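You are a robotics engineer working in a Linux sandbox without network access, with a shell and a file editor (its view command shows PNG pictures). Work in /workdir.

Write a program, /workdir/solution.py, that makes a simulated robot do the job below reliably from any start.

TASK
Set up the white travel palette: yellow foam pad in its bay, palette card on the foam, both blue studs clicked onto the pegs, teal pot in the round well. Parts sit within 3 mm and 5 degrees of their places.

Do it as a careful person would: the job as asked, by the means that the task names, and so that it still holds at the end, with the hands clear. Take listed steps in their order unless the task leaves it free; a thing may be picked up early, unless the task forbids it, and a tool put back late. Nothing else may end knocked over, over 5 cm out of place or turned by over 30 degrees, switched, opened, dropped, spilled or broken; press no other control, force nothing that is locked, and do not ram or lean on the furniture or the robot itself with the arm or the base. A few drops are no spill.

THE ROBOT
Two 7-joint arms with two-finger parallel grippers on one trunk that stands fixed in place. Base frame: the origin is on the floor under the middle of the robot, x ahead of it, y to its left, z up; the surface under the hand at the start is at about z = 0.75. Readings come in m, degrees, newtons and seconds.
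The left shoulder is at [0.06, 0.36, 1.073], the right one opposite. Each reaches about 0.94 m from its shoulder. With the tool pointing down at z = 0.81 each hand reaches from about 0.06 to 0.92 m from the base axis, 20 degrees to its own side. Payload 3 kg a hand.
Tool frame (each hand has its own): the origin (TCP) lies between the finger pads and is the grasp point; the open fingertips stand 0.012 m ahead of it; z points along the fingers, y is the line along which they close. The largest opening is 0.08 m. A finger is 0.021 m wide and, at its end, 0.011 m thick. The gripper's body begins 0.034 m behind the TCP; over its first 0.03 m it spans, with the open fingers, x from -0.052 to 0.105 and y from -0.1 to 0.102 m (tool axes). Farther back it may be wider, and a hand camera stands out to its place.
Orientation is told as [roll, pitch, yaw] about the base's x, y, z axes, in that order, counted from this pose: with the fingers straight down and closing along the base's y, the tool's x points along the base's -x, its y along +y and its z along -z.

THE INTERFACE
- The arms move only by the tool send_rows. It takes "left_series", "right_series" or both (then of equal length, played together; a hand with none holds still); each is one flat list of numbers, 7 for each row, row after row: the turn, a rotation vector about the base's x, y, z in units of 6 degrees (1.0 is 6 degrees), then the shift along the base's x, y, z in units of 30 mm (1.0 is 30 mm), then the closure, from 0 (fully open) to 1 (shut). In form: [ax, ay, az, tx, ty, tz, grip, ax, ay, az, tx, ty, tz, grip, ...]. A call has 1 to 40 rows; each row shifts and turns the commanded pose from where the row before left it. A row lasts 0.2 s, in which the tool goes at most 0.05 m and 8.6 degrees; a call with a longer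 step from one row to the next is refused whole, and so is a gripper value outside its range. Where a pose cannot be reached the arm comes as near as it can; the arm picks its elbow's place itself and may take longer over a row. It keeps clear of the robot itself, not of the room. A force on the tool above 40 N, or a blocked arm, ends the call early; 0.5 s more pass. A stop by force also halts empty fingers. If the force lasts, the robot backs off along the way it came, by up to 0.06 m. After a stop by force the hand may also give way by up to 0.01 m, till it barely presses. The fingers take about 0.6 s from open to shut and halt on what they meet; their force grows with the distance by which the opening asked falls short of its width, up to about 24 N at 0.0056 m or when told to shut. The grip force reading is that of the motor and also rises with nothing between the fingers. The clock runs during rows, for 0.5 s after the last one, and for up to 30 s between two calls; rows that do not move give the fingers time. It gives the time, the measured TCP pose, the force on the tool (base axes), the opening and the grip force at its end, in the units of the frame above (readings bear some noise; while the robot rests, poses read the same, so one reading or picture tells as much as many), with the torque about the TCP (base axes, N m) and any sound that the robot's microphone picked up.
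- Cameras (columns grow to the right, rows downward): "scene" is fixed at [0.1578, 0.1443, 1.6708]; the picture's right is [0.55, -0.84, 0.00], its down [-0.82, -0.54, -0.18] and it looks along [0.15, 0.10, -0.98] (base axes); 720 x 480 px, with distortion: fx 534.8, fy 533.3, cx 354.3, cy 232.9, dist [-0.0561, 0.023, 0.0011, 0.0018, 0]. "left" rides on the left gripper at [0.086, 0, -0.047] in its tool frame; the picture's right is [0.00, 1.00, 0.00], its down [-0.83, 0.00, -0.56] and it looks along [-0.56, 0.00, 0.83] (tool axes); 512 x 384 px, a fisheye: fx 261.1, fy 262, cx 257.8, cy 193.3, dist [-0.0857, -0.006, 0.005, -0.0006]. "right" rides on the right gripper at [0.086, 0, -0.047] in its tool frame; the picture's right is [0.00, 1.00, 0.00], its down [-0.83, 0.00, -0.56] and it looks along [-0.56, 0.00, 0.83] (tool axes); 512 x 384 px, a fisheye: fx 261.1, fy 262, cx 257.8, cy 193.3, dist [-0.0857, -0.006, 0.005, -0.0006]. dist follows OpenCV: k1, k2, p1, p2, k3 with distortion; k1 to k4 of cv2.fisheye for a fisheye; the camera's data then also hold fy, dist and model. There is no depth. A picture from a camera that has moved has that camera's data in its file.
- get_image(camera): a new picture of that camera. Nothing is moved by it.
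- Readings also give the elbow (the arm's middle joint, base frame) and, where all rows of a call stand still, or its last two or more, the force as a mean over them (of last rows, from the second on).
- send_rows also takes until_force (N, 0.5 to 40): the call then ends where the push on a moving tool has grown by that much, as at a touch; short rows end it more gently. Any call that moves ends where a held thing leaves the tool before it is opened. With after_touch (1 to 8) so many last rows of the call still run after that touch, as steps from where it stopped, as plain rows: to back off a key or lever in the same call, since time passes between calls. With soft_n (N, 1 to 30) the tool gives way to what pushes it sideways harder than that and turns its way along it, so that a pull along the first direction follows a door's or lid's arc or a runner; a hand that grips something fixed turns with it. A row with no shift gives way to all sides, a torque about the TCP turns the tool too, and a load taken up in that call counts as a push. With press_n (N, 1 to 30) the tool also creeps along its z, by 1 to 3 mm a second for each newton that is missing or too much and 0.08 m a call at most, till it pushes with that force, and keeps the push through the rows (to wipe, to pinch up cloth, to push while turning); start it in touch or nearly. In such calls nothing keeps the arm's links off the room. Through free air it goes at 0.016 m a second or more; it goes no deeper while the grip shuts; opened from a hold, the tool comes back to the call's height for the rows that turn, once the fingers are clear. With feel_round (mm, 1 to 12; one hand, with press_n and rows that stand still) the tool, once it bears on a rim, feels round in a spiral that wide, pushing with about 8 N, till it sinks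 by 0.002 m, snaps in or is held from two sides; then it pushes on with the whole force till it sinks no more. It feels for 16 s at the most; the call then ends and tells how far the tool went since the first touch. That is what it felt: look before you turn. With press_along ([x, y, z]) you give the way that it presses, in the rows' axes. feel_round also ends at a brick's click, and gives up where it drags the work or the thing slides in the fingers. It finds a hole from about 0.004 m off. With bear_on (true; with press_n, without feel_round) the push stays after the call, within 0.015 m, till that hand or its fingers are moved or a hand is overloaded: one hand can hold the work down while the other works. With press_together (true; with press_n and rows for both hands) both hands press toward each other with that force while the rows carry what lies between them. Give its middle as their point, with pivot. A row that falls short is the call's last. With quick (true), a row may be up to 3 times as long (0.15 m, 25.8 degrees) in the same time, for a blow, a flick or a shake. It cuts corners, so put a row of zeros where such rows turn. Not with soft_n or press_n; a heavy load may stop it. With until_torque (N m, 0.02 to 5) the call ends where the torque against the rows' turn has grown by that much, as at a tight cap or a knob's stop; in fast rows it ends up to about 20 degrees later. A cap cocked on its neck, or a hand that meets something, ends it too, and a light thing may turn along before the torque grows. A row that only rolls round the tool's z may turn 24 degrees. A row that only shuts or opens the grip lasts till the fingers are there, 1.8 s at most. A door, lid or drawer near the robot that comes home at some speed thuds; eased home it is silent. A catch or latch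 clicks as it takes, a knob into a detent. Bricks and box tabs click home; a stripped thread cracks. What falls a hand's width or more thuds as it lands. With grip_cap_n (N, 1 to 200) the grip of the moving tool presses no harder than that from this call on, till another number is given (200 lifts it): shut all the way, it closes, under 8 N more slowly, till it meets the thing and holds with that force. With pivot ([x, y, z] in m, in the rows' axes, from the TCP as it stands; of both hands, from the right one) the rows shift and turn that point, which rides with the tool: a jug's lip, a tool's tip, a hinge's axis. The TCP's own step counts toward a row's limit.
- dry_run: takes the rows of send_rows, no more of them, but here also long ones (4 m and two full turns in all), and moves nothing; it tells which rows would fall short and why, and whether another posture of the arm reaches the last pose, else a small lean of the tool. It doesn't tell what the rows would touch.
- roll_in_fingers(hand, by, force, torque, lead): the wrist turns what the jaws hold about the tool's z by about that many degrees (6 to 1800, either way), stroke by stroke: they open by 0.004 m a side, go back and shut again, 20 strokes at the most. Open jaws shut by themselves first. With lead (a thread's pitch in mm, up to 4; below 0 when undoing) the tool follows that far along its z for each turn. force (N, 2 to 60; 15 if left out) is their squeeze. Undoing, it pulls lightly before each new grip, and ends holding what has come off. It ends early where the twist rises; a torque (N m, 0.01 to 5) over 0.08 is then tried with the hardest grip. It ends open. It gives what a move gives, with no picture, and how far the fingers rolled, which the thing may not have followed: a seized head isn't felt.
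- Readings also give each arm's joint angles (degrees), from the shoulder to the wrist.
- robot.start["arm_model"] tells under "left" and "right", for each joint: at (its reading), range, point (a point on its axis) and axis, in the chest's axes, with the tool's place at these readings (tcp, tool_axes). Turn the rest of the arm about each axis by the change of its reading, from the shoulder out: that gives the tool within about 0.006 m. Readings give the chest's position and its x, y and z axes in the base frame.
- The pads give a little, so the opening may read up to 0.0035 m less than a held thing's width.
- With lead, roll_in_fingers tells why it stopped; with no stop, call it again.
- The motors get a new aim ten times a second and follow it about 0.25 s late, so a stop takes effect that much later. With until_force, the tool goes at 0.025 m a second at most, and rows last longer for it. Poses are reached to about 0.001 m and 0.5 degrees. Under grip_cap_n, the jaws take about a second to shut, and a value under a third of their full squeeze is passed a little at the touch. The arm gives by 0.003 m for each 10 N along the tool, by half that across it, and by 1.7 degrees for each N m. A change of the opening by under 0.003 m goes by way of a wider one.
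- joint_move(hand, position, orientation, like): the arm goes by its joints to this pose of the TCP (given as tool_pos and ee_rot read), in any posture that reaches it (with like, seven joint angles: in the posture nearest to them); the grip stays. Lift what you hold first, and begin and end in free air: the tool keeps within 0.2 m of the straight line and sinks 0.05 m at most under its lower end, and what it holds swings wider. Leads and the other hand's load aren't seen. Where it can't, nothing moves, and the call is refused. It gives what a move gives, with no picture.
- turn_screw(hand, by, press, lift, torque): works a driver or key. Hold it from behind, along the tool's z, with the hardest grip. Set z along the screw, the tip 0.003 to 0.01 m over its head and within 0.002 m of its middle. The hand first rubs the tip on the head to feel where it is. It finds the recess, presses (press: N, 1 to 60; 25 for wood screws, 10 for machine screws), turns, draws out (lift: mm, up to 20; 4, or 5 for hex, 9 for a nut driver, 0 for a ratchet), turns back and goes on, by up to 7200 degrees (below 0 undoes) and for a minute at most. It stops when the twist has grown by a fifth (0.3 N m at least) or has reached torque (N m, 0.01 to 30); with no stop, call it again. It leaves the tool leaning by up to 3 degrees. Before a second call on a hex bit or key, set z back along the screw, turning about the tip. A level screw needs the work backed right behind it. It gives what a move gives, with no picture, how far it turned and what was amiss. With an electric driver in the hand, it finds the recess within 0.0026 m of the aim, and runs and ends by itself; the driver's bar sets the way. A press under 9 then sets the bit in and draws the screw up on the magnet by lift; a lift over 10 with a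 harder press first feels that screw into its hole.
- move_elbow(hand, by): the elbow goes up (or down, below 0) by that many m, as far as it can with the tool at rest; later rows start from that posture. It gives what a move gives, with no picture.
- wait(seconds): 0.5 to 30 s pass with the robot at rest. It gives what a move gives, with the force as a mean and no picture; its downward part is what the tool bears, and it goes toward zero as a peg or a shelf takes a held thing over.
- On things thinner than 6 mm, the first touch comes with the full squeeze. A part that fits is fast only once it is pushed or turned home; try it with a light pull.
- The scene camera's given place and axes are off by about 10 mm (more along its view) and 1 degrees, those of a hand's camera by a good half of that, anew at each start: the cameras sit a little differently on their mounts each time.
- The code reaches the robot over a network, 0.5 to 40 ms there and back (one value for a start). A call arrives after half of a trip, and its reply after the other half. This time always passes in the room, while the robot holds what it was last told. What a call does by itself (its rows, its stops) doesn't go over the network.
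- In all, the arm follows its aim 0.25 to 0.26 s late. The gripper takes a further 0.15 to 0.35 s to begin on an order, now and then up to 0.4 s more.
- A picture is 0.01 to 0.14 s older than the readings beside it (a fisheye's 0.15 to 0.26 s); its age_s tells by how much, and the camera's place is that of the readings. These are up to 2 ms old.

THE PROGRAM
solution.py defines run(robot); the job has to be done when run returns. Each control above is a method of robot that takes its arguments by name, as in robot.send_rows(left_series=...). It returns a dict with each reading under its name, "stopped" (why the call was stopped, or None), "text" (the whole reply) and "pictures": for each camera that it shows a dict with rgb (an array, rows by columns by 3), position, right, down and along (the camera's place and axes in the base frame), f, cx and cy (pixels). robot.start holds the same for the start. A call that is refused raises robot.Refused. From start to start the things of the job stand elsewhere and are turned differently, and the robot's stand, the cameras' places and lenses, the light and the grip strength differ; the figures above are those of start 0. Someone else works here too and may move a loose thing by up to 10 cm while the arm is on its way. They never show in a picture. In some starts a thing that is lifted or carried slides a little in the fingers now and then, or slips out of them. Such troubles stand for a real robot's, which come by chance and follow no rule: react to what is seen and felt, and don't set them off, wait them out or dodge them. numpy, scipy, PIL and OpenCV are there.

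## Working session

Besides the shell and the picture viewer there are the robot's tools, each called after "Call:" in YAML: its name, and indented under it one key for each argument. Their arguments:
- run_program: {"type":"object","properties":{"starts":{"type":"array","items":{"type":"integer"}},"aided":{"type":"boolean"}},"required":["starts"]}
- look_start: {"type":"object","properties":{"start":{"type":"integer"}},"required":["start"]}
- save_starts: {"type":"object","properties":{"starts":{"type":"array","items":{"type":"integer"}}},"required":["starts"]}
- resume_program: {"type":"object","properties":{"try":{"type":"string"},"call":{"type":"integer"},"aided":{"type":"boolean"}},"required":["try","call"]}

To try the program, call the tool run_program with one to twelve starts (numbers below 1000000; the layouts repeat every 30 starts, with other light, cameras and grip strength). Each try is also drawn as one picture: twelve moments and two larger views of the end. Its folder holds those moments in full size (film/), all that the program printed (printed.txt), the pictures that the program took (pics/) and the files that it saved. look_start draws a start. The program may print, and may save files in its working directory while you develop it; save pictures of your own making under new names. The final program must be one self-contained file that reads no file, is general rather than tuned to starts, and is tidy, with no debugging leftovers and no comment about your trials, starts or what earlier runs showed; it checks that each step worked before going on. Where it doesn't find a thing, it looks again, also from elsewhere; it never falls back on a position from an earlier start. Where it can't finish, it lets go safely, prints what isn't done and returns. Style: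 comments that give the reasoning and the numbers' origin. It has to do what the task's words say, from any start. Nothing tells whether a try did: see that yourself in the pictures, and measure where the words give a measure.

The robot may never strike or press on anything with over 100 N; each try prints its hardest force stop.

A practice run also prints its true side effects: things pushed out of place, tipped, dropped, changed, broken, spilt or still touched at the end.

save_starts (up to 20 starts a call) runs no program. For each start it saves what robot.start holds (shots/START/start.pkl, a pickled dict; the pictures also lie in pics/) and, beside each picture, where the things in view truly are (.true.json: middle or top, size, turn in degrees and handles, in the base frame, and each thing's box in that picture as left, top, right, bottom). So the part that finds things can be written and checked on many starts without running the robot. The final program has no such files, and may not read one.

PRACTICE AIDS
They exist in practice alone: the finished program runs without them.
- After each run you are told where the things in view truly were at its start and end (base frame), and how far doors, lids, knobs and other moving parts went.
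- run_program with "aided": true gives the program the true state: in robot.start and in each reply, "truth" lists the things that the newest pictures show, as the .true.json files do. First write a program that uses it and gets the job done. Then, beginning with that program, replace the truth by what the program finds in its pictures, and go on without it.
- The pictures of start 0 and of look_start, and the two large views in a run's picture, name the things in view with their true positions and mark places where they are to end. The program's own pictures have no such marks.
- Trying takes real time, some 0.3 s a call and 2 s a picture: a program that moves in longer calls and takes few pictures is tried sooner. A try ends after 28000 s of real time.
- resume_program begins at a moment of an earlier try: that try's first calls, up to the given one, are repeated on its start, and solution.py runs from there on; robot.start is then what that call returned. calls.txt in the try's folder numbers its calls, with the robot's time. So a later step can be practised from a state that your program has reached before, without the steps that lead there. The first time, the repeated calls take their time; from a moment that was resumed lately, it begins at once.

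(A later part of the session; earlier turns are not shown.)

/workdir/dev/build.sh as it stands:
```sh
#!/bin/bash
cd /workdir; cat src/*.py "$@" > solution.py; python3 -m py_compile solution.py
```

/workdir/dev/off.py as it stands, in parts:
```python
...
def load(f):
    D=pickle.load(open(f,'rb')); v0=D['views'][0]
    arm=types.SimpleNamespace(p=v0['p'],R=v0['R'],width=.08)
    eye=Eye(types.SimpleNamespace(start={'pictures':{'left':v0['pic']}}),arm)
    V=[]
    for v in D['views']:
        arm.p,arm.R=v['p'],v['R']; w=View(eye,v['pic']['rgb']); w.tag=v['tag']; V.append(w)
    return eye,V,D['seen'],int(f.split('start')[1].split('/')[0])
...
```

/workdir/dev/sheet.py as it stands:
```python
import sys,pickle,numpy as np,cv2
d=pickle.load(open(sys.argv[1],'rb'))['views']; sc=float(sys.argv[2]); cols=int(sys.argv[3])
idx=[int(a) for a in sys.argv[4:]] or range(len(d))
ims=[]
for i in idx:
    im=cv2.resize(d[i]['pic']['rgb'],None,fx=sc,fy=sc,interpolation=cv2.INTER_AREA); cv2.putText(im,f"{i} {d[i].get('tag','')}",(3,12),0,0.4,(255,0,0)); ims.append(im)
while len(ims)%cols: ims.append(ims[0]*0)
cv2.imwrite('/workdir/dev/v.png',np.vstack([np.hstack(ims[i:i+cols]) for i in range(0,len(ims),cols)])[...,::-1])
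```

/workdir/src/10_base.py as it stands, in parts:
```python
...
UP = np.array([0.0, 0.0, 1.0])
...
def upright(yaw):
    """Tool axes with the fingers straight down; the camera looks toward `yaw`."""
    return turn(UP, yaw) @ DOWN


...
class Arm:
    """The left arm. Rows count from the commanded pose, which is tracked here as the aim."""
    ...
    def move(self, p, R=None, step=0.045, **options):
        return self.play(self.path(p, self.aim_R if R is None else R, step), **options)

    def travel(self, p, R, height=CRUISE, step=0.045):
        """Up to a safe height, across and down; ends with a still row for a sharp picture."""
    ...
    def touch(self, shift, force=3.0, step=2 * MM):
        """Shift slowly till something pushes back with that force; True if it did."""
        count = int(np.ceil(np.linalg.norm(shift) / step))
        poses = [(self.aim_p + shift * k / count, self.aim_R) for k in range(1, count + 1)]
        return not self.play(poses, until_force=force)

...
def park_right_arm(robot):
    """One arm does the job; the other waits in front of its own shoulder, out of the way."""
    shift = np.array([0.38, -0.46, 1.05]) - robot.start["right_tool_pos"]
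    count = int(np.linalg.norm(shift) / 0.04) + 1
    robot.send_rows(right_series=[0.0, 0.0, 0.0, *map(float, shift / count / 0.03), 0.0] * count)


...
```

```bash
cd /workdir && sed -n '12,130p' runs/013_start36/log.txt | cut -c1-190
```

```text
[  43.4]   survey
[  43.4]      foam pad[767.5 195.5 750.4] y151.9 p-0.1 r-0.0 m0.91 ERR[-0.5 -0.5 -0.6] -0.1
[  43.4]      card[757.8 206.9 750. ] y108.3 p0.0 r0.1 m1.00 ERR[-0.2 -0.1  0.3] 0.3
[  43.4]      stud[588.3 387.6 749.4] y0.0 p0.0 r0.0 m1.00 ERR[ 0.3  0.6 -0.6] 0.0
[  43.4]      stud[625.9 317.5 749.2] y0.0 p0.0 r0.0 m0.84 ERR[-0.1  0.5 -0.8] 0.0
[  43.4]      pot[758.8  35.  749.4] y0.0 p0.0 r0.0 m0.80 ERR[-0.2  0.  -0.6] 0.0
[  43.4]      pad rest[700.  391.8 750. ] y0.0 p0.0 r0.0 m0.90
[  43.4]      lid[949.3 363.6 750. ] y90.7 p0.0 r0.0 m0.61
[  43.4]      cutting mat[935.  15. 750.] y-88.1 p0.0 r0.0 m0.00 ERR[-10.    5.    0.5] 1.9
[  43.4]   free_spot stud [0.63 0.16 0.75]
[  43.4]   free_spot -> stud[700. 160. 750.] y30.0 p0.0 r0.0 m0.00 ERR[  74. -157.    0.] 0.0
[  54.0]   jaws 24.0 -> 23.8 at [ 730.5    3.9 1003.3] [-0.2 -0.5  0.3]
[  62.9]   * stopped in row 12 (left hand): the force on the tool changed by as muc  [699.7 159.8 762. ] [-1.1  0.3 -0.3] w 23.8
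[  62.9]   fit palette[628.9 163.8 750. ] y-87.6 p0.0 r0.0 m0.99 ERR[-0.1 -0.2 -3.8] 0.4
[  65.7]   jaws 80.0 -> 79.5 at [699.8 159.7 801.9] [-0.7  0.4  0.8]
[  65.7] level 750.0 mount [ 92.91   0.12 -54.97] cast [-0.1   0.07]
[  65.7] === checkpoint call 28
[  65.7] advance foam pad in its bay
[  65.7]   locate foam pad
[  65.7]     close_up foam pad[767.5 195.5 750.4] y151.9 p-0.1 r-0.0 m0.91 ERR[-0.5 -0.5 -0.6] -0.1
[  78.9]       pictures 11 .. 13
[  78.9]     close_up -> foam pad[767.7 195.9 750. ] y152.2 p0.0 r0.0 m0.95 ERR[-0.3 -0.1 -1. ] 0.2
[  78.9]   locate -> foam pad[767.7 195.9 750. ] y152.2 p0.0 r0.0 m0.95 ERR[-0.3 -0.1 -1. ] 0.2
[  78.9]   choose_grip foam pad[767.7 195.9 750. ] y152.2 p0.0 r0.0 m0.95 ERR[-0.3 -0.1 -1. ] 0.2
[  78.9]   choose_grip -> (tool[767.7 195.9 763.5] yaw -28 lean 0.0 st 0.646, 0.067)
[  78.9]   pick foam pad[767.7 195.9 750. ] y152.2 p0.0 r0.0 m0.95 ERR[-0.3 -0.1 -1. ] 0.2 tool[767.7 195.9 763.5] yaw -28 lean 0.0 st 0.646 0.067
[  87.0]     jaws 67.0 -> 66.6 at [768.3 196.  788.1] [ 0.6 -0.3 -0.2]
[  87.0]     picture 14
[  87.0]     fit foam pad[768.1 195.  750. ] y152.1 p0.0 r0.0 m0.98 ERR[ 0.1 -1.  -1. ] 0.1
[  94.8]     settle True [-0.08 -0.01  0.1 ] [0.36 0.04 0.03]
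[  98.4]     jaws 0 -> 54.4 at [767.7 196.  763.7] [ 0.5  0.1 -0.2]
[  99.7]     picture 15
[  99.7]       fit foam pad[766.9 195.3 768.3] y152.0 p0.1 r0.7 m0.93 ERR[-0.1  0.3 -0.7] 0.0
[  99.7]     held [ 0.3 -0.4 13.4] [ 1.02 -0.03  0.16] w 54.4
[  99.7]   pick -> True
[  99.7]   ready_to_seat
[  99.7]   ready_to_seat -> True
[  99.7]   seat foam pad in its bay
[  99.7]     carry tool[628.2 185.8 771.4] yaw -87 lean 1.0 st 0.511
[ 103.1]     picture 16
[ 103.1]       fit foam pad[628.4 185.7 782.8] y92.5 p-0.3 r0.2 m0.93 ERR[-0.6  0.7 -0.2] -0.5
[ 103.1]     held [ 0.7 -0.5 13.4] [ 1.08 -0.28  0.19] w 54.4
[ 103.1]     fit palette[628.5 163.7 750. ] y-87.7 p0.0 r0.0 m0.45 ERR[-0.5 -0.3 -3.8] 0.3
[ 103.1]     lower tool[628.2 185.3 771.4] yaw -87 lean 1.1 st 0.512
[ 111.2]       settle True [-0.3  -0.56 -0.15] [-0.18 -0.03  0.15]
[ 112.8]       * stopped in row 5 (left hand): the force on the tool changed by as much  [628.3 184.4 777.3] [0.6 0.7 1.2] w 54.4
[ 112.8]     lower -> True
[ 112.8]     let_go
[ 114.1]       jaws 63.0 -> 63.2 at [628.3 184.4 777.3] [-0.4  0.4 -0.7]
[ 116.3]   inspect
[ 131.0]     pictures 17 .. 19
[ 131.0]     fit palette[628.8 163.9 750. ] y-87.7 p0.0 r0.0 m1.00 ERR[-0.2 -0.1 -3.8] 0.3
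[ 131.0]     fit pot[631.8  87.1 754. ] y-87.7 p0.0 r0.0 m0.04 ERR[-127.2   52.1    4. ] 0.0
[ 131.0]     fit stud[630.5 121.8 765. ] y-87.7 p0.0 r0.0 m0.00 ERR[   4.5 -195.2   15. ] 0.0
[ 131.0]     fit stud[625.3 250.7 765. ] y-87.7 p0.0 r0.0 m0.00 ERR[ -0.7 -66.3  15. ] 0.0
[ 131.0]     fit foam pad[627.6 183.7 761.8] y-87.1 p1.4 r3.9 m0.77 ERR[-0.6 -0.3  0.8] -0.1
[ 131.0]   seated {}
[ 131.0] === checkpoint call 71
[ 131.0] advance foam pad in its bay
[ 131.0]   locate foam pad
[ 131.0]     close_up foam pad[628.  185.1 763.8] y92.5 p-0.4 r0.2 m0.93 ERR[0.  1.1 2.8] -0.5
[ 142.6]       pictures 20 .. 22
[ 142.6]     close_up -> foam pad[628.4 184.2 762.1] y93.2 p-2.4 r-0.4 m0.85 ERR[0.4 0.3 1.1] 0.2
[ 142.6]   locate -> foam pad[628.4 184.2 762.1] y93.2 p-2.4 r-0.4 m0.85 ERR[0.4 0.3 1.1] 0.2
[ 142.6]   choose_grip foam pad[628.4 184.2 762.1] y93.2 p-2.4 r-0.4 m0.85 ERR[0.4 0.3 1.1] 0.2
[ 142.6]   choose_grip -> (tool[628.2 184.8 776.8] yaw -87 lean 0.4 st 0.512, 0.067)
[ 142.6]   pick foam pad[628.4 184.2 762.1] y93.2 p-2.4 r-0.4 m0.85 ERR[0.4 0.3 1.1] 0.2 tool[628.2 184.8 776.8] yaw -87 lean 0.4 st 0.512 0.067
[ 153.5]     jaws 67.0 -> 67.1 at [627.5 184.5 800.5] [-0.2  0.3 -0.6]
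[ 153.5]     picture 23
[ 153.5]     fit foam pad[627.6 185.  762.1] y92.7 p-2.4 r-0.5 m0.80 ERR[-0.5  1.1  1.1] -0.3
[ 158.3]     settle True [-0.15 -0.18  0.6 ] [ 0.1  -0.05 -0.08]
[ 161.9]     jaws 0 -> 54.4 at [628.3 184.5 776.7] [0.1 0.3 0. ]
[ 163.3]     picture 24
[ 163.3]       fit foam pad[627.4 183.8 778.9] y92.6 p-3.8 r0.1 m0.83 ERR[-0.6 -0.  -0.1] -0.4
[ 163.3]     held [-0.3 -0.5 15.8] [ 0.4  -3.8   0.39] w 54.4
[ 163.3]   pick -> True
[ 163.3]   ready_to_seat
[ 163.3]   ready_to_seat -> True
[ 163.3]   seat foam pad in its bay
[ 163.3]     carry tool[628.3 185.5 773.8] yaw -87 lean 3.8 st 0.517
[ 164.5]     picture 25
[ 164.5]       fit foam pad[627.6 185.6 784.2] y92.2 p0.8 r0.0 m0.96 ERR[-0.4 -0.4 -0.8] 0.2
[ 164.5]     held [-0.2 -0.5 15.8] [ 0.49 -3.24  0.39] w 54.4
[ 164.5]     fit palette[628.8 163.6 750. ] y-87.9 p0.0 r0.0 m0.45 ERR[-0.2 -0.4 -3.8] 0.1
[ 164.5]     lower tool[628.3 185.6 773.8] yaw -87 lean 3.3 st 0.516
[ 172.6]       settle True [-0.01 -0.67 -0.53] [-0.14 -0.    0.16]
[ 174.5]       * stopped in row 7 (left hand): the force on the tool changed by as much  [628.5 185.5 777.5] [0.2 0.6 1.1] w 54.4
[ 174.5]     lower -> True
[ 174.5]     let_go
[ 176.1]       jaws 63.0 -> 68.1 at [628.5 185.4 777.7] [-0.5 -1.1  1.1]
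[ 179.3]   inspect
[ 194.1]     pictures 26 .. 28
[ 194.1]     fit palette[629.  163.7 750. ] y-87.8 p0.0 r0.0 m1.00 ERR[-0.  -0.3 -3.8] 0.2
[ 194.1]     fit pot[630.8  85.4 752.1] y-87.8 p0.0 r0.0 m0.06 ERR[-128.2   50.4    2.1] 0.0
[ 194.1]     fit stud[630.6 121.6 765. ] y-87.8 p0.0 r0.0 m0.00 ERR[   4.6 -195.4   15. ] 0.0
[ 194.1]     fit stud[625.6 250.5 765. ] y-87.8 p0.0 r0.0 m0.00 ERR[ -0.4 -66.5  15. ] 0.0
[ 194.1]     fit foam pad[627.4 186.8 759.5] y-87.3 p1.2 r1.5 m0.87 ERR[-0.7  0.9  1.5] -0.3
[ 194.1]   seated {'foam pad in it': [-0.8, -0.7, 1.5]}
[ 194.1] === checkpoint call 110
[ 194.1] advance card on the foam
[ 194.1]   locate card
[ 194.1]     close_up card[757.8 206.9 750. ] y108.3 p0.0 r0.1 m1.00 ERR[-0.2 -0.1  0.3] 0.3
[ 207.7]       pictures 29 .. 31
[ 207.7]     close_up -> card[758.2 207.3 750. ] y108.4 p0.0 r0.0 m0.98 ERR[0.2 0.3 0.3] 0.4
[ 207.7]   locate -> card[758.2 207.3 750. ] y108.4 p0.0 r0.0 m0.98 ERR[0.2 0.3 0.3] 0.4
[ 207.7]   choose_grip card[758.2 207.3 750. ] y108.4 p0.0 r0.0 m0.98 ERR[0.2 0.3 0.3] 0.4
[ 207.7]   choose_grip -> (tool[758.2 207.3 762. ] yaw -72 lean 0.0 st 0.635, 0.066)
[ 207.7]   pick card[758.2 207.3 750. ] y108.4 p0.0 r0.0 m0.98 ERR[0.2 0.3 0.3] 0.4 tool[758.2 207.3 762. ] yaw -72 lean 0.0 st 0.635 0.066
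[ 218.0]     jaws 66.0 -> 66.3 at [756.9 206.1 786.6] [-0.1 -0.4  0.5]
[ 218.0]     picture 32
[ 218.0]     fit card[757.7 206.8 750. ] y108.3 p0.0 r0.0 m1.00 ERR[-0.3 -0.2  0.3] 0.3
[ 225.8]     settle True [ 0.22 -0.46 -0.1 ] [ 0.22 -0.35 -0.27]
[ 227.9]     * stopped in row 7 (left hand): the force on the tool changed by as much  [758.5 208.  762.2] [-0.7  1.1  0. ] w 66.3
[ 229.9]       * stopped in row 1 (left hand): the force on the tool passed its limit a  [757.9 207.5 762. ] [-0.7 -0.4  0.3] w 57.6
[ 229.9]     jaws 0 -> 57.6 at [757.9 207.5 762. ] [-0.7 -0.4  0.3]
[ 229.9]     !! Dropped 
[ 229.9]   !! Dropped 
[ 229.9] let_go
[ 231.1]   jaws 62.0 -> 62.3 at [758.  207.6 762. ] [-0.4  0.  -0.3]
```

```bash
cd /workdir && sed -n '130,200p' runs/013_start36/log.txt | cut -c1-190; python dev/sheet.py runs/013_start20/data.pkl 1 3 16 17 18 29 30 31
```

```text
[ 231.1]   jaws 62.0 -> 62.3 at [758.  207.6 762. ] [-0.4  0.  -0.3]
[ 233.3] inspect
[ 247.7]   pictures 33 .. 35
[ 247.7]   fit palette[628.9 163.9 750. ] y-87.6 p0.0 r0.0 m1.00 ERR[-0.1 -0.1 -3.8] 0.4
[ 247.7]   fit pot[631.   85.4 752.2] y-87.6 p0.0 r0.0 m0.05 ERR[-128.    50.4    2.2] 0.0
[ 247.7]   fit stud[630.7 121.8 765. ] y-87.6 p0.0 r0.0 m0.00 ERR[   4.7 -195.2   15. ] 0.0
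[ 247.7]   fit stud[625.3 250.7 765. ] y-87.6 p0.0 r0.0 m0.00 ERR[ -0.7 -66.3  15. ] 0.0
[ 247.7]   fit foam pad[627.3 186.7 759.2] y-86.9 p1.0 r0.8 m0.87 ERR[-0.7  0.8  1.2] 0.1
[ 247.7] seated {'foam pad in it': [-0.5, -0.7, 1.2]}
[ 268.0] pictures 36 .. 41
[ 268.0] survey
[ 268.0]    card[758.2 207.  749.7] y108.4 p0.1 r0.3 m0.90 ERR[ 0.2 -0.  -0. ] 0.4
[ 268.0]    stud[588.  387.5 748.9] y0.0 p0.0 r0.0 m1.00 ERR[ 0.   0.5 -1.1] 0.0
[ 268.0]    stud[625.7 317.8 748.7] y0.0 p0.0 r0.0 m0.86 ERR[-0.3  0.8 -1.3] 0.0
[ 268.0]    pot[759.2  34.9 749.5] y0.0 p0.0 r0.0 m0.77 ERR[ 0.2 -0.1 -0.5] 0.0
[ 268.0]    pad rest[699.8 392.1 750. ] y-0.1 p0.0 r0.0 m0.93
[ 268.0]    lid[949.9 363.3 750. ] y90.6 p0.0 r0.0 m0.62
[ 268.0]    cutting mat[940.  15. 750.] y-91.1 p0.0 r0.0 m0.00 ERR[-5.   5.   0.5] -1.1
[ 268.0] === checkpoint call 152
[ 268.0] advance card on the foam
[ 268.0]   locate card
[ 268.0]     close_up card[758.2 207.  749.7] y108.4 p0.1 r0.3 m0.90 ERR[ 0.2 -0.  -0. ] 0.4
[ 289.5]       pictures 42 .. 44
[ 289.5]     close_up -> card[758.1 207.  750. ] y108.3 p0.0 r0.0 m1.00 ERR[0.1 0.  0.3] 0.3
[ 289.5]   locate -> card[758.1 207.  750. ] y108.3 p0.0 r0.0 m1.00 ERR[0.1 0.  0.3] 0.3
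[ 289.5]   choose_grip card[758.1 207.  750. ] y108.3 p0.0 r0.0 m1.00 ERR[0.1 0.  0.3] 0.3
[ 289.5]   choose_grip -> (tool[764.4 188.1 762. ] yaw -72 lean 0.0 st 0.645, 0.066)
[ 289.5]   pick card[758.1 207.  750. ] y108.3 p0.0 r0.0 m1.00 ERR[0.1 0.  0.3] 0.3 tool[764.4 188.1 762. ] yaw -72 lean 0.0 st 0.645 0.066
[ 301.0]     jaws 66.0 -> 66.2 at [762.8 187.7 787.1] [-0.2 -0.6  0.2]
[ 301.0]     picture 45
[ 301.0]     fit card[758.  206.8 750. ] y108.4 p0.0 r0.0 m1.00 ERR[-0.  -0.2  0.3] 0.4
[ 303.0]     settle True [-0.15 -0.35 -0.2 ] [ 0.09  0.03 -0.13]
[ 305.2]     * stopped in row 7 (left hand): the force on the tool changed by as much  [764.4 187.8 762. ] [ 0.2 -0.3  0.6] w 66.1
[ 307.9]     jaws 0 -> 53.2 at [764.6 188.1 762. ] [-0.1 -0.9  2.7]
[ 309.2]     picture 46
[ 309.2]       fit card[757.1 207.7 768.2] y108.2 p-0.1 r0.1 m1.00 ERR[-0.9 -0.3  1.5] 0.2
[ 309.2]     held [20.7 -0.5 11.1] [ 0.07 -0.15  0.09] w 53.4
[ 309.2]   pick -> True
[ 309.2]   ready_to_seat
[ 309.2]   ready_to_seat -> True
[ 309.2]   seat card on the foam
[ 309.2]     carry tool[629.4 165.5 775. ] yaw -87 lean 0.2 st 0.521
[ 311.8]     picture 47
[ 311.8]       fit card[625.4 185.7 782.5] y92.8 p-1.7 r-0.9 m0.66 ERR[-0.7 -0.3  1.8] -0.2
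[ 311.8]     held [20.6 -0.7 10. ] [-0.77 -1.74  0.07] w 53.4
[ 311.8]     fit palette[629.  163.7 750. ] y-87.6 p0.0 r0.0 m0.70 ERR[-0.  -0.3 -3.8] 0.4
[ 311.8]     lower tool[629.8 165.4 773.4] yaw -88 lean 1.9 st 0.526
[ 318.1]       settle True [ 0.13 -0.06 -0.2 ] [ 0.17 -0.06 -0.07]
[ 319.6]       * stopped in row 5 (left hand): the force on the tool changed by as much  [629.8 165.1 777.1] [-0.2 -0.4  0.4] w 53.3
[ 319.6]     lower -> True
[ 319.6]     let_go
[ 321.1]       jaws 62.0 -> 62.2 at [629.8 165.1 777.2] [-0.8  0.2  0.5]
[ 323.8]   inspect
[ 338.5]     pictures 48 .. 50
[ 338.5]     fit palette[629.1 163.7 750. ] y-87.6 p0.0 r0.0 m1.00 ERR[ 0.1 -0.3 -3.8] 0.4
[ 338.5]     fit pot[630.4  85.8 753. ] y-87.6 p0.0 r0.0 m0.06 ERR[-128.6   50.8    3. ] 0.0
[ 338.5]     fit stud[630.9 121.6 765. ] y-87.6 p0.0 r0.0 m0.00 ERR[   4.9 -195.4   15. ] 0.0
[ 338.5]     fit stud[625.4 250.5 765. ] y-87.6 p0.0 r0.0 m0.00 ERR[ -0.6 -66.5  15. ] 0.0
[ 338.5]     fit card[628.5 185.9 764. ] y-87.3 p0.0 r0.0 m0.65 ERR[-0.5 -0.1  0.3] 0.7
[ 338.5]   seated {'foam pad in it': [-0.5, -0.7, 1.2]}
[ 338.5] === checkpoint call 186
[ 338.5] advance card on the foam
[ 338.5]   locate card
[ 338.5]     close_up card[628.1 186.  767.8] y92.3 p0.1 r-0.2 m0.66 ERR[-0.9 -0.   4.1] 0.3
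[ 350.5]       pictures 51 .. 53
[ 370.7]     pictures 54 .. 59
[ 370.7]     survey
[ 370.7]        stud[589.1 386.6 750. ] y0.0 p0.0 r0.0 m1.00 ERR[ 1.1 -0.4  0. ] 0.0
[ 370.7]        stud[625.8 317.6 748.7] y0.0 p0.0 r0.0 m0.84 ERR[-0.2  0.6 -1.3] 0.0
[ 370.7]        pot[758.9  35.6 749.4] y0.0 p0.0 r0.0 m0.79 ERR[-0.1  0.6 -0.6] 0.0
[ 370.7]        pad rest[699.8 392.  750. ] y0.1 p0.0 r0.0 m0.93
```

View /workdir/dev/v.png

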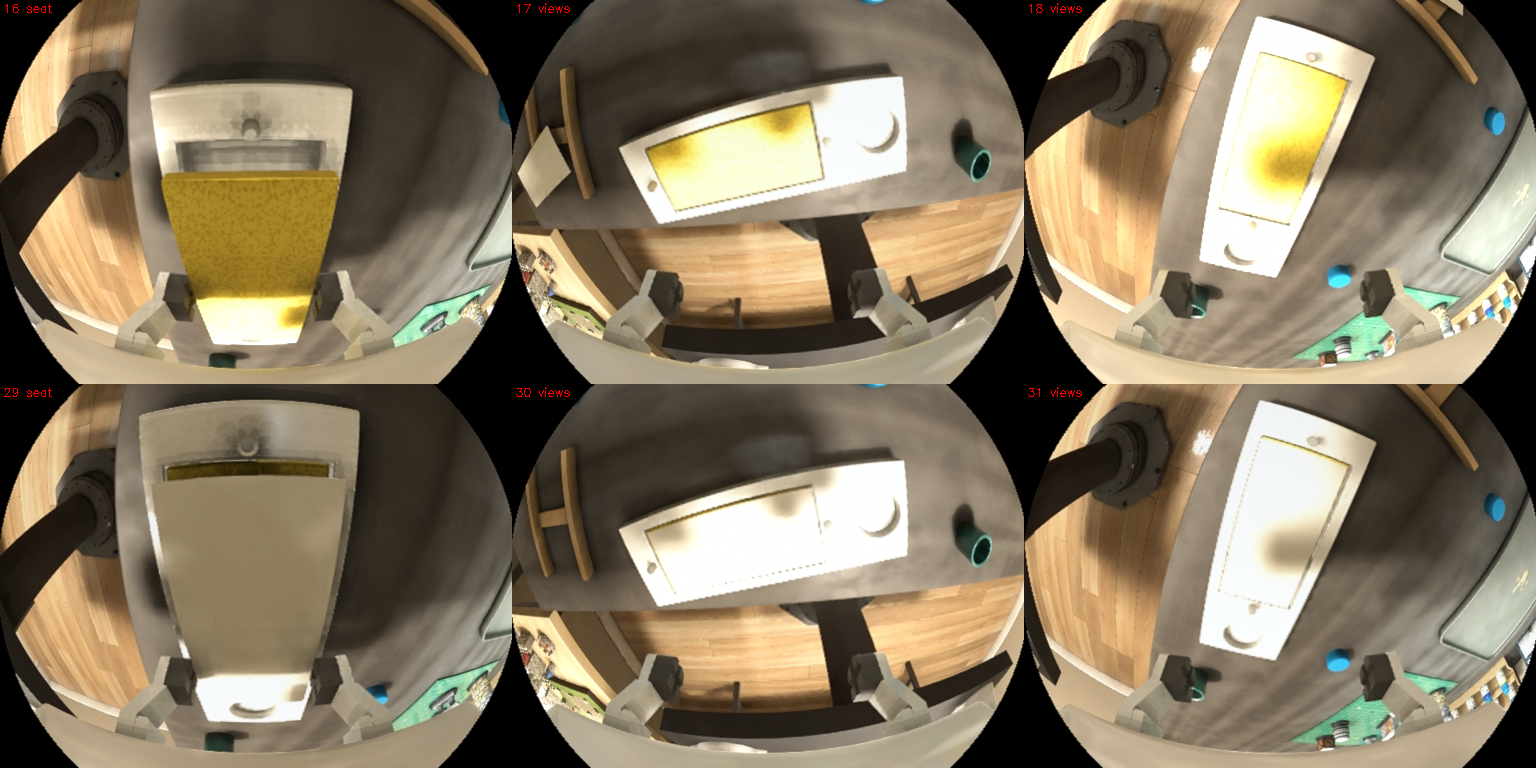

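```bash
cd /workdir
cat > dev/e7.py <<'E'

def experiment(robot):
    arm=Arm(robot); out=[]
    def rec(tag):
        out.append((tag,arm.aim_p.copy(),arm.p.copy(),Rot.from_matrix(arm.R@arm.aim_R.T).as_rotvec(degrees=True),np.array(J['j'])))
    J={'j':robot.start['left_joint angles']}
    rd=arm.read
    def read(r): rd(r); J['j']=r['left_joint angles']
    arm.read=read
    park_right_arm(robot)
    arm.travel(np.array([.59,.22,.83]),upright(-81)); rec('start')
    for k in range(4): arm.move(arm.aim_p); rec('still')
    for ax in range(3):
        for s in [1]*8+[-1]*8:
            arm.move(arm.aim_p+s*.0003*np.eye(3)[ax]); rec('ax%d'%ax)
    for k in range(4): arm.move(arm.aim_p); rec('still')
    rng=np.random.default_rng(0)
    p0=arm.aim_p
    for k in range(20): arm.move(p0+rng.normal(size=3)*.0007); rec('rand')
    for k in range(4):
        arm.move(p0+.01*UP); rec('up')
        arm.move(p0); rec('down')
        arm.move(p0); rec('still')
    for k in range(4):
        arm.move(p0+.01*UP); rec('up')
        arm.touch(-.01*UP); rec('touch')
        arm.move(p0); rec('still')
    _pk.dump(out,open('e7.pkl','wb'))
E
dev/build.sh dev/e7.py dev/log.py
```

```text
(no output)
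```

Call:
run_program:
  starts: [20]
  aided: true

```text
start 20: the program ran to its end; ended at 81 s after 102 calls; force stops 0; side effects: none; picture: runs/014_start20/film.png
truly, at the start (base frame, m): travel palette middle [0.59, 0.219, 0.761], turned -81.0 degrees; yellow foam pad middle [0.72, 0.288, 0.753], turned 2.0 degrees; palette card middle [0.61, 0.455, 0.764], turned 107.0 degrees; teal water pot middle [0.58, 0.033, 0.765], turned -133.0 degrees; blue press stud middle [0.706, 0.141, 0.757], turned -91.0 degrees; blue press stud middle [0.744, 0.363, 0.757], turned -66.0 degrees; round battlement middle [0.44, 0.628, 0.749], turned 0.0 degrees; blue capped turret middle [0.364, 0.69, 0.761], turned 0.0 degrees; short castle wall middle [0.442, 0.728, 0.761], turned 94.0 degrees; pad rest middle [0.636, 0.414, 0.757], turned -98.0 degrees; gate pier middle [0.368, 0.76, 0.767], turned 7.0 degrees; model barrel middle [0.828, -0.012, 0.77], turned -90.0 degrees; castle base middle [0.19, 0.695, 0.752], turned 0.0 degrees; model crate middle [0.85, -0.085, 0.767], turned -78.0 degrees
truly, at the end (base frame, m): travel palette middle [0.59, 0.219, 0.761], turned -81.0 degrees; yellow foam pad middle [0.72, 0.288, 0.753], turned 2.0 degrees; palette card middle [0.61, 0.455, 0.764], turned 107.0 degrees; teal water pot middle [0.58, 0.033, 0.765], turned -133.0 degrees; blue press stud middle [0.706, 0.141, 0.757], turned -91.0 degrees; blue press stud middle [0.744, 0.363, 0.757], turned -66.0 degrees; pad rest middle [0.636, 0.414, 0.757], turned -98.0 degrees; model altar middle [0.865, 0.09, 0.766], turned -118.0 degrees; top desk drawer unit drawer middle [0.698, 0.31, 0.537], slid to 0.0 (shut 0.0, open 0.315); model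 barrel middle [0.828, -0.012, 0.77], turned -90.0 degrees; palette lid middle [0.9, 0.365, 0.756], turned -89.0 degrees; work mat middle [0.895, 0.01, 0.751], turned -90.0 degrees; model tower middle [0.955, 0.105, 0.788], turned -90.0 degrees; model wall middle [0.925, 0.012, 0.77], turned -66.0 degrees; model crate middle [0.85, -0.085, 0.767], turned -78.0 degrees; second desk drawer unit drawer middle [0.698, 0.31, 0.441], slid to 0.0 (shut 0.0, open 0.315)
truly, parts that move: top desk drawer unit drawer slides from 0 (shut) to 315 (open) mm: 0 at the start, 0 to 0 on the way, 0 at the end; second desk drawer unit drawer slides from 0 (shut) to 315 (open) mm: 0 at the start, 0 to 0 on the way, 0 at the end
pictures 0 robot s 80.7 real s 70
```

```bash
cd /workdir && python - <<'E'
import pickle,numpy as np,glob
np.set_printoptions(suppress=True,linewidth=200,precision=2)
o=pickle.load(open(sorted(glob.glob('runs/*/e7.pkl'))[-1],'rb'))
p0=o[0][1]; j0=o[0][4]
for t,a,p,r,j in o: print(t[:5].ljust(5),((a-p0)*1000).round(1),((p-a)*1000).round(1),r.round(1),(j-j0).round(1))
E
```

```text
start [0. 0. 0.] [-0.7 -0.7 -1. ] [-0.2 -0.  -0.1] [0. 0. 0. 0. 0. 0. 0.]
still [0. 0. 0.] [-0.6 -0.6 -0.9] [-0.2 -0.  -0.1] [0.  0.  0.1 0.  0.1 0.  0. ]
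still [0. 0. 0.] [-0.6 -0.6 -0.9] [-0.2 -0.  -0.1] [0.  0.  0.1 0.  0.1 0.  0. ]
still [0. 0. 0.] [-0.6 -0.6 -0.9] [-0.2 -0.  -0.1] [0.  0.  0.1 0.  0.1 0.  0. ]
still [0. 0. 0.] [-0.6 -0.6 -0.9] [-0.2 -0.  -0.1] [0.  0.  0.1 0.  0.1 0.  0. ]
ax0   [0.3 0.  0. ] [-0.3  0.3 -1. ] [-0.2 -0.  -0.1] [-0.1  0.   0.  -0.1  0.1  0.1 -0.1]
ax0   [0.6 0.  0. ] [-0.6  0.3 -1. ] [-0.2 -0.  -0.1] [ 0.   0.   0.  -0.1  0.1  0.1 -0.1]
ax0   [0.9 0.  0. ] [0.8 0.3 0.3] [-0.2 -0.  -0.1] [-0.1  0.1  0.1 -0.4  0.1  0.3 -0.1]
ax0   [ 1.2 -0.   0. ] [0.3 0.3 0.1] [-0.2 -0.  -0.1] [-0.1  0.1  0.1 -0.3  0.1  0.3 -0.1]
ax0   [ 1.5 -0.   0. ] [ 1.  -0.5  0.2] [-0.2 -0.  -0.1] [ 0.   0.2  0.1 -0.6  0.1  0.4 -0.1]
ax0   [ 1.8 -0.   0. ] [ 0.6 -0.5  0. ] [-0.2 -0.  -0.1] [ 0.   0.2  0.1 -0.5  0.1  0.4 -0.1]
ax0   [ 2.1 -0.   0. ] [ 0.3 -0.5  0.1] [-0.2 -0.  -0.1] [ 0.   0.2  0.1 -0.5  0.1  0.4 -0.1]
ax0   [ 2.4 -0.   0. ] [-0.9  0.4 -0.9] [-0.2 -0.  -0.1] [-0.1  0.2  0.  -0.3  0.   0.2 -0.1]
ax0   [ 2.1 -0.   0. ] [-0.5  0.3 -0.8] [-0.2 -0.  -0.1] [ 0.   0.2  0.  -0.4  0.   0.2 -0.1]
ax0   [ 1.8 -0.   0. ] [-0.2  0.3 -0.8] [-0.2 -0.  -0.1] [ 0.   0.2  0.  -0.4  0.   0.2 -0.1]
ax0   [ 1.5 -0.   0. ] [ 0.1  0.3 -0.8] [-0.2 -0.  -0.1] [ 0.   0.2  0.  -0.4  0.   0.2 -0.1]
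ax0   [ 1.2 -0.   0. ] [-0.7 -0.4  0. ] [-0.2 -0.  -0.1] [ 0.   0.   0.1 -0.2  0.1  0.2  0. ]
ax0   [ 0.9 -0.   0. ] [0.5 0.1 0.2] [-0.2 -0.  -0.1] [-0.1  0.   0.1 -0.3  0.1  0.3 -0.1]
ax0   [ 0.6 -0.   0. ] [0.7 0.1 0. ] [-0.2 -0.  -0.1] [-0.1  0.1  0.1 -0.3  0.1  0.3 -0.1]
ax0   [ 0.3 -0.   0. ] [1.  0.1 0.1] [-0.2 -0.  -0.1] [-0.1  0.   0.1 -0.3  0.1  0.3 -0.1]
ax0   [-0. -0.  0.] [ 0.5 -0.4  0.6] [-0.2 -0.  -0.1] [ 0.   0.   0.1 -0.2  0.1  0.2  0. ]
ax1   [-0.   0.3  0. ] [-0.1 -0.2  0.2] [-0.2 -0.  -0.1] [-0.1 -0.1  0.1  0.   0.1  0.2 -0.1]
ax1   [-0.   0.6  0. ] [-0.2  1.1 -0.9] [-0.2 -0.  -0.1] [-0.2  0.   0.   0.   0.1  0.  -0.2]
ax1   [-0.   0.9  0. ] [-0.1  0.  -0.9] [-0.2 -0.  -0.1] [-0.1  0.   0.   0.   0.   0.1 -0.1]
ax1   [-0.   1.2  0. ] [ 0.  -0.3 -0.7] [-0.2 -0.  -0.1] [-0.1  0.   0.   0.   0.1  0.  -0.1]
ax1   [-0.   1.5  0. ] [ 0.  -0.6 -0.8] [-0.2 -0.  -0.1] [-0.1  0.   0.   0.   0.1  0.  -0.1]
ax1   [-0.   1.8  0. ] [-0.8 -0.1 -0.7] [-0.2 -0.  -0.1] [-0.2 -0.1  0.   0.2  0.1 -0.1 -0.2]
ax1   [-0.   2.1  0. ] [-0.8 -0.4 -0.7] [-0.2 -0.  -0.1] [-0.2 -0.1  0.   0.2  0.1  0.  -0.2]
ax1   [-0.   2.4  0. ] [-0.1  0.2 -0.9] [-0.2 -0.  -0.1] [-0.3 -0.1  0.   0.1  0.1  0.  -0.3]
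ax1   [-0.   2.1  0. ] [-0.1  0.5 -0.9] [-0.2 -0.  -0.1] [-0.3 -0.1  0.   0.1  0.1  0.  -0.3]
ax1   [-0.   1.8  0. ] [0.  0.6 0.2] [-0.2 -0.  -0.1] [-0.3 -0.2  0.1  0.1  0.2  0.1 -0.3]
ax1   [-0.   1.5  0. ] [0.4 0.  0.2] [-0.2 -0.  -0.1] [-0.2 -0.1  0.1 -0.1  0.1  0.2 -0.3]
ax1   [-0.   1.2  0. ] [-0.4  0.4  0.2] [-0.3 -0.  -0.1] [-0.2 -0.2  0.1  0.1  0.1  0.  -0.2]
ax1   [-0.   0.9  0. ] [0.3 0.2 0.1] [-0.2 -0.  -0.1] [-0.2 -0.1  0.1 -0.1  0.1  0.2 -0.2]
ax1   [-0.   0.6  0. ] [0.3 0.5 0. ] [-0.2 -0.  -0.1] [-0.2 -0.1  0.1 -0.1  0.1  0.2 -0.2]
ax1   [-0.   0.3  0. ] [1.3 0.  0. ] [-0.2 -0.  -0.1] [-0.1  0.   0.1 -0.3  0.1  0.2 -0.1]
ax1   [-0. -0.  0.] [ 1.2  0.4 -0.1] [-0.2 -0.  -0.1] [-0.1  0.   0.1 -0.2  0.1  0.2 -0.1]
ax2   [-0.  -0.   0.3] [0.1 1.  0.5] [-0.2 -0.  -0.1] [-0.2 -0.2  0.1  0.   0.2  0.2 -0.2]
ax2   [-0.  -0.   0.6] [0.2 1.  0.2] [-0.2 -0.  -0.1] [-0.2 -0.2  0.1  0.   0.2  0.3 -0.2]
ax2   [-0.  -0.   0.9] [0.1 1.1 0.8] [-0.2 -0.  -0.1] [-0.3 -0.3  0.2  0.   0.2  0.4 -0.3]
ax2   [-0.  -0.   1.2] [0.  1.1 0.5] [-0.2 -0.  -0.1] [-0.2 -0.3  0.2  0.   0.2  0.4 -0.3]
ax2   [-0.  -0.   1.5] [ 0.1 -0.6  0.5] [-0.2 -0.  -0.1] [-0.1 -0.3  0.2 -0.1  0.2  0.4 -0.1]
ax2   [-0.  -0.   1.8] [-0.1 -0.2  0.3] [-0.2 -0.  -0.1] [-0.2 -0.3  0.2  0.   0.2  0.4 -0.1]
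ax2   [-0.  -0.   2.1] [-0.1 -0.3  0. ] [-0.2 -0.  -0.1] [-0.2 -0.3  0.2  0.   0.2  0.4 -0.1]
ax2   [-0.  -0.   2.4] [-0.1 -0.3 -0.4] [-0.2 -0.  -0.1] [-0.1 -0.3  0.2  0.   0.2  0.4 -0.1]
ax2   [-0.  -0.   2.1] [-0.6 -0.9 -0.2] [-0.2 -0.  -0.1] [-0.1 -0.4  0.2  0.1  0.2  0.3  0. ]
ax2   [-0.  -0.   1.8] [-0.5 -0.9  0.2] [-0.2 -0.  -0.1] [-0.1 -0.4  0.2  0.1  0.2  0.3  0. ]
ax2   [-0.  -0.   1.5] [ 0.1 -0.1  0.2] [-0.2 -0.  -0.1] [-0.2 -0.3  0.2  0.   0.2  0.4 -0.2]
ax2   [-0.  -0.   1.2] [ 0.  -0.1  0.5] [-0.2 -0.  -0.1] [-0.2 -0.3  0.2  0.   0.2  0.4 -0.1]
ax2   [-0.  -0.   0.9] [-0.2 -0.1 -0.2] [-0.2 -0.  -0.1] [-0.1 -0.2  0.1  0.   0.1  0.3 -0.1]
ax2   [-0.  -0.   0.6] [-0.2 -0.3 -0.9] [-0.2 -0.  -0.1] [-0.1 -0.1  0.1 -0.1  0.1  0.1  0. ]
ax2   [-0.  -0.   0.3] [-0.2 -0.2 -0.6] [-0.2 -0.  -0.1] [-0.1 -0.1  0.1  0.   0.1  0.1  0. ]
ax2   [-0. -0.  0.] [-0.2 -0.2 -0.3] [-0.2 -0.  -0.1] [-0.1 -0.1  0.1  0.   0.1  0.1  0. ]
still [-0. -0.  0.] [-0.2 -0.2 -0.3] [-0.2 -0.  -0.1] [-0.1 -0.1  0.1 -0.1  0.1  0.1  0. ]
still [-0. -0.  0.] [-0.2 -0.2 -0.3] [-0.2 -0.  -0.1] [-0.1 -0.1  0.1  0.   0.1  0.1  0. ]
still [-0. -0.  0.] [-0.2 -0.2 -0.3] [-0.2 -0.  -0.1] [-0.1 -0.1  0.1  0.   0.1  0.1  0. ]
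still [-0. -0.  0.] [-0.2 -0.2 -0.3] [-0.2 -0.  -0.1] [-0.1 -0.1  0.1  0.   0.1  0.1  0. ]
rand  [ 0.1 -0.1  0.4] [-0.3 -0.1 -0.7] [-0.2 -0.  -0.1] [-0.1 -0.1  0.1  0.   0.1  0.1  0. ]
rand  [ 0.1 -0.4  0.3] [-0.3  0.2 -0.6] [-0.2 -0.  -0.1] [-0.1 -0.1  0.1 -0.1  0.1  0.1  0. ]
rand  [ 0.9  0.7 -0.5] [-0.4  0.2 -0.7] [-0.2 -0.  -0.1] [-0.1  0.1  0.  -0.2  0.   0.1 -0.1]
rand  [-0.9 -0.4  0. ] [-0.3  1.1 -0.1] [-0.2 -0.  -0.1] [-0.2 -0.2  0.1  0.2  0.1  0.  -0.1]
rand  [-1.6 -0.2 -0.9] [-0.9  0.6 -0.2] [-0.2 -0.  -0.1] [-0.1 -0.2  0.1  0.5  0.  -0.2  0. ]
rand  [-0.5 -0.4 -0.2] [-0.7  0.1 -0.7] [-0.2 -0.  -0.1] [ 0.  -0.1  0.1  0.1  0.   0.   0.1]
rand  [ 0.3  0.7 -0.1] [-1.  -0.4  0.2] [-0.2 -0.  -0.1] [-0.1 -0.2  0.1  0.1  0.1  0.1 -0.1]
rand  [ 1.  -0.5  0.2] [-0.8  0.1 -0.1] [-0.2 -0.  -0.1] [-0.1 -0.1  0.1 -0.1  0.1  0.2  0. ]
rand  [ 0.6  0.1 -0.5] [-0.3 -0.5 -0.8] [-0.2 -0.  -0.1] [ 0.   0.1  0.  -0.1  0.   0.   0.1]
rand  [-0.6 -0.3  0.2] [-0.1 -0.8 -0.9] [-0.2 -0.  -0.1] [ 0.  -0.1  0.1  0.   0.   0.1  0.1]
rand  [-0.7 -0.1 -0.1] [ 0.  -0.9 -0.6] [-0.2 -0.  -0.1] [0.  0.  0.1 0.  0.  0.1 0.1]
rand  [0.4 0.2 0.2] [-0.3 -0.5 -0.6] [-0.2 -0.  -0.1] [ 0.   0.   0.1 -0.1  0.1  0.1  0. ]
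rand  [-0.5 -0.1  0.5] [ 0.6 -0.2 -1. ] [-0.2 -0.  -0.1] [ 0.   0.   0.1 -0.1  0.   0.1  0. ]
rand  [ 1.  -0.9  1.1] [-0.1 -0.1 -1.4] [-0.2 -0.  -0.1] [ 0.   0.1  0.1 -0.3  0.   0.2  0.1]
rand  [0.9 0.5 0.2] [-0.3 -0.1 -0.7] [-0.2 -0.  -0.1] [-0.1  0.1  0.1 -0.2  0.1  0.2 -0.1]
rand  [-0.2  1.   1.4] [-0.6 -0.8 -1.2] [-0.2 -0.  -0.1] [-0.1 -0.2  0.1  0.1  0.1  0.1 -0.1]
rand  [1.3 0.9 0.3] [-0.5 -0.6 -0.8] [-0.2 -0.  -0.1] [-0.1  0.1  0.1 -0.2  0.   0.2 -0.1]
rand  [-0.8 -0.   0.5] [-0.8 -0.7 -1.1] [-0.2 -0.  -0.1] [ 0.  -0.2  0.1  0.2  0.   0.   0.1]
rand  [-0.9  0.3  0.3] [-0.7 -0.9 -0.9] [-0.2 -0.  -0.1] [-0.1 -0.2  0.1  0.2  0.1  0.   0.1]
rand  [ 0.5 -0.8 -0.5] [-1.1 -0.2 -0. ] [-0.2 -0.  -0.1] [0.  0.  0.1 0.  0.  0.1 0.1]
up    [-0. -0. 10.] [-0.7 -1.2  0.2] [-0.3 -0.  -0.1] [-0.4 -1.5  0.7  0.2  0.7  1.3 -0.3]
down  [-0. -0.  0.] [-0.2  0.6  0. ] [-0.2 -0.  -0.1] [-0.2 -0.1  0.1  0.   0.1  0.2 -0.1]
still [-0. -0.  0.] [-0.2  0.5  0.1] [-0.2 -0.  -0.1] [-0.2 -0.1  0.1  0.   0.1  0.1 -0.1]
up    [-0. -0. 10.] [-0.2  0.6 -0.3] [-0.3 -0.   0. ] [-0.6 -1.4  0.6  0.2  0.7  1.2 -0.5]
down  [-0. -0.  0.] [-0.5 -0.8 -0.8] [-0.2 -0.  -0.1] [-0.1  0.   0.1  0.   0.   0.1  0.1]
still [-0. -0.  0.] [-0.5 -0.8 -0.6] [-0.2 -0.  -0.1] [-0.1  0.   0.2  0.   0.   0.1  0.1]
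up    [-0. -0. 10.] [-0.6 -0.7 -0.7] [-0.3 -0.   0. ] [-0.5 -1.3  0.7  0.2  0.7  1.2 -0.3]
down  [-0. -0.  0.] [-0.6 -1.  -1. ] [-0.2 -0.  -0.1] [ 0.   0.   0.1 -0.1 -0.1  0.1  0.1]
still [-0. -0.  0.] [-0.6 -1.1 -0.9] [-0.2 -0.  -0.1] [-0.1  0.   0.2  0.   0.   0.1  0.1]
up    [-0. -0. 10.] [-1.4 -0.1 -0.9] [-0.3 -0.   0. ] [-0.5 -1.5  0.7  0.4  0.7  1.1 -0.4]
down  [-0. -0.  0.] [-0.9  0.2 -0.7] [-0.2 -0.  -0.1] [-0.2 -0.1  0.2  0.1  0.   0.1  0. ]
still [-0. -0.  0.] [-0.9  0.2 -0.6] [-0.2 -0.  -0.1] [-0.2 -0.1  0.2  0.1  0.   0.   0. ]
up    [-0. -0. 10.] [-0.9  0.4  0.5] [-0.2 -0.   0. ] [-0.6 -1.6  0.8  0.3  0.7  1.3 -0.5]
touch [-0. -0.  0.] [-1.   0.4 -0.4] [-0.2 -0.  -0.1] [-0.2 -0.1  0.2  0.1  0.   0.1  0. ]
still [-0. -0.  0.] [-1.   0.4 -0.3] [-0.2 -0.  -0.1] [-0.2 -0.1  0.2  0.1  0.   0.1  0. ]
up    [-0. -0. 10.] [-1.   0.3 -0.2] [-0.3 -0.   0. ] [-0.6 -1.5  0.8  0.3  0.7  1.2 -0.4]
touch [-0. -0.  0.] [-0.5 -0.1  0.2] [-0.2 -0.  -0.1] [-0.2 -0.1  0.3  0.   0.   0.2  0. ]
still [-0. -0.  0.] [-0.6 -0.1  0. ] [-0.2 -0.  -0.1] [-0.2 -0.1  0.3  0.   0.   0.1  0.1]
up    [-0. -0. 10.] [-0.9  0.6  0.1] [-0.2  0.1 -0. ] [-0.7 -1.6  0.8  0.3  0.7  1.3 -0.5]
touch [-0. -0.  0.] [-0.8  0.7  0.4] [-0.2 -0.  -0.1] [-0.3 -0.2  0.3  0.1  0.   0.1  0. ]
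still [-0. -0.  0.] [-0.7  0.6  0.6] [-0.2 -0.  -0.1] [-0.3 -0.2  0.3  0.1  0.   0.1  0. ]
up    [-0. -0. 10.] [-0.3 -0.1  0.1] [-0.2 -0.   0. ] [-0.7 -1.5  0.8  0.2  0.6  1.3 -0.4]
touch [-0. -0.  0.] [ 0.6 -0.6  0.4] [-0.2 -0.  -0.1] [-0.2  0.   0.3 -0.2 -0.1  0.2  0.1]
still [-0. -0.  0.] [ 0.1 -0.5  0.1] [-0.2 -0.  -0.1] [-0.2  0.   0.3 -0.1 -0.1  0.2  0.1]
```

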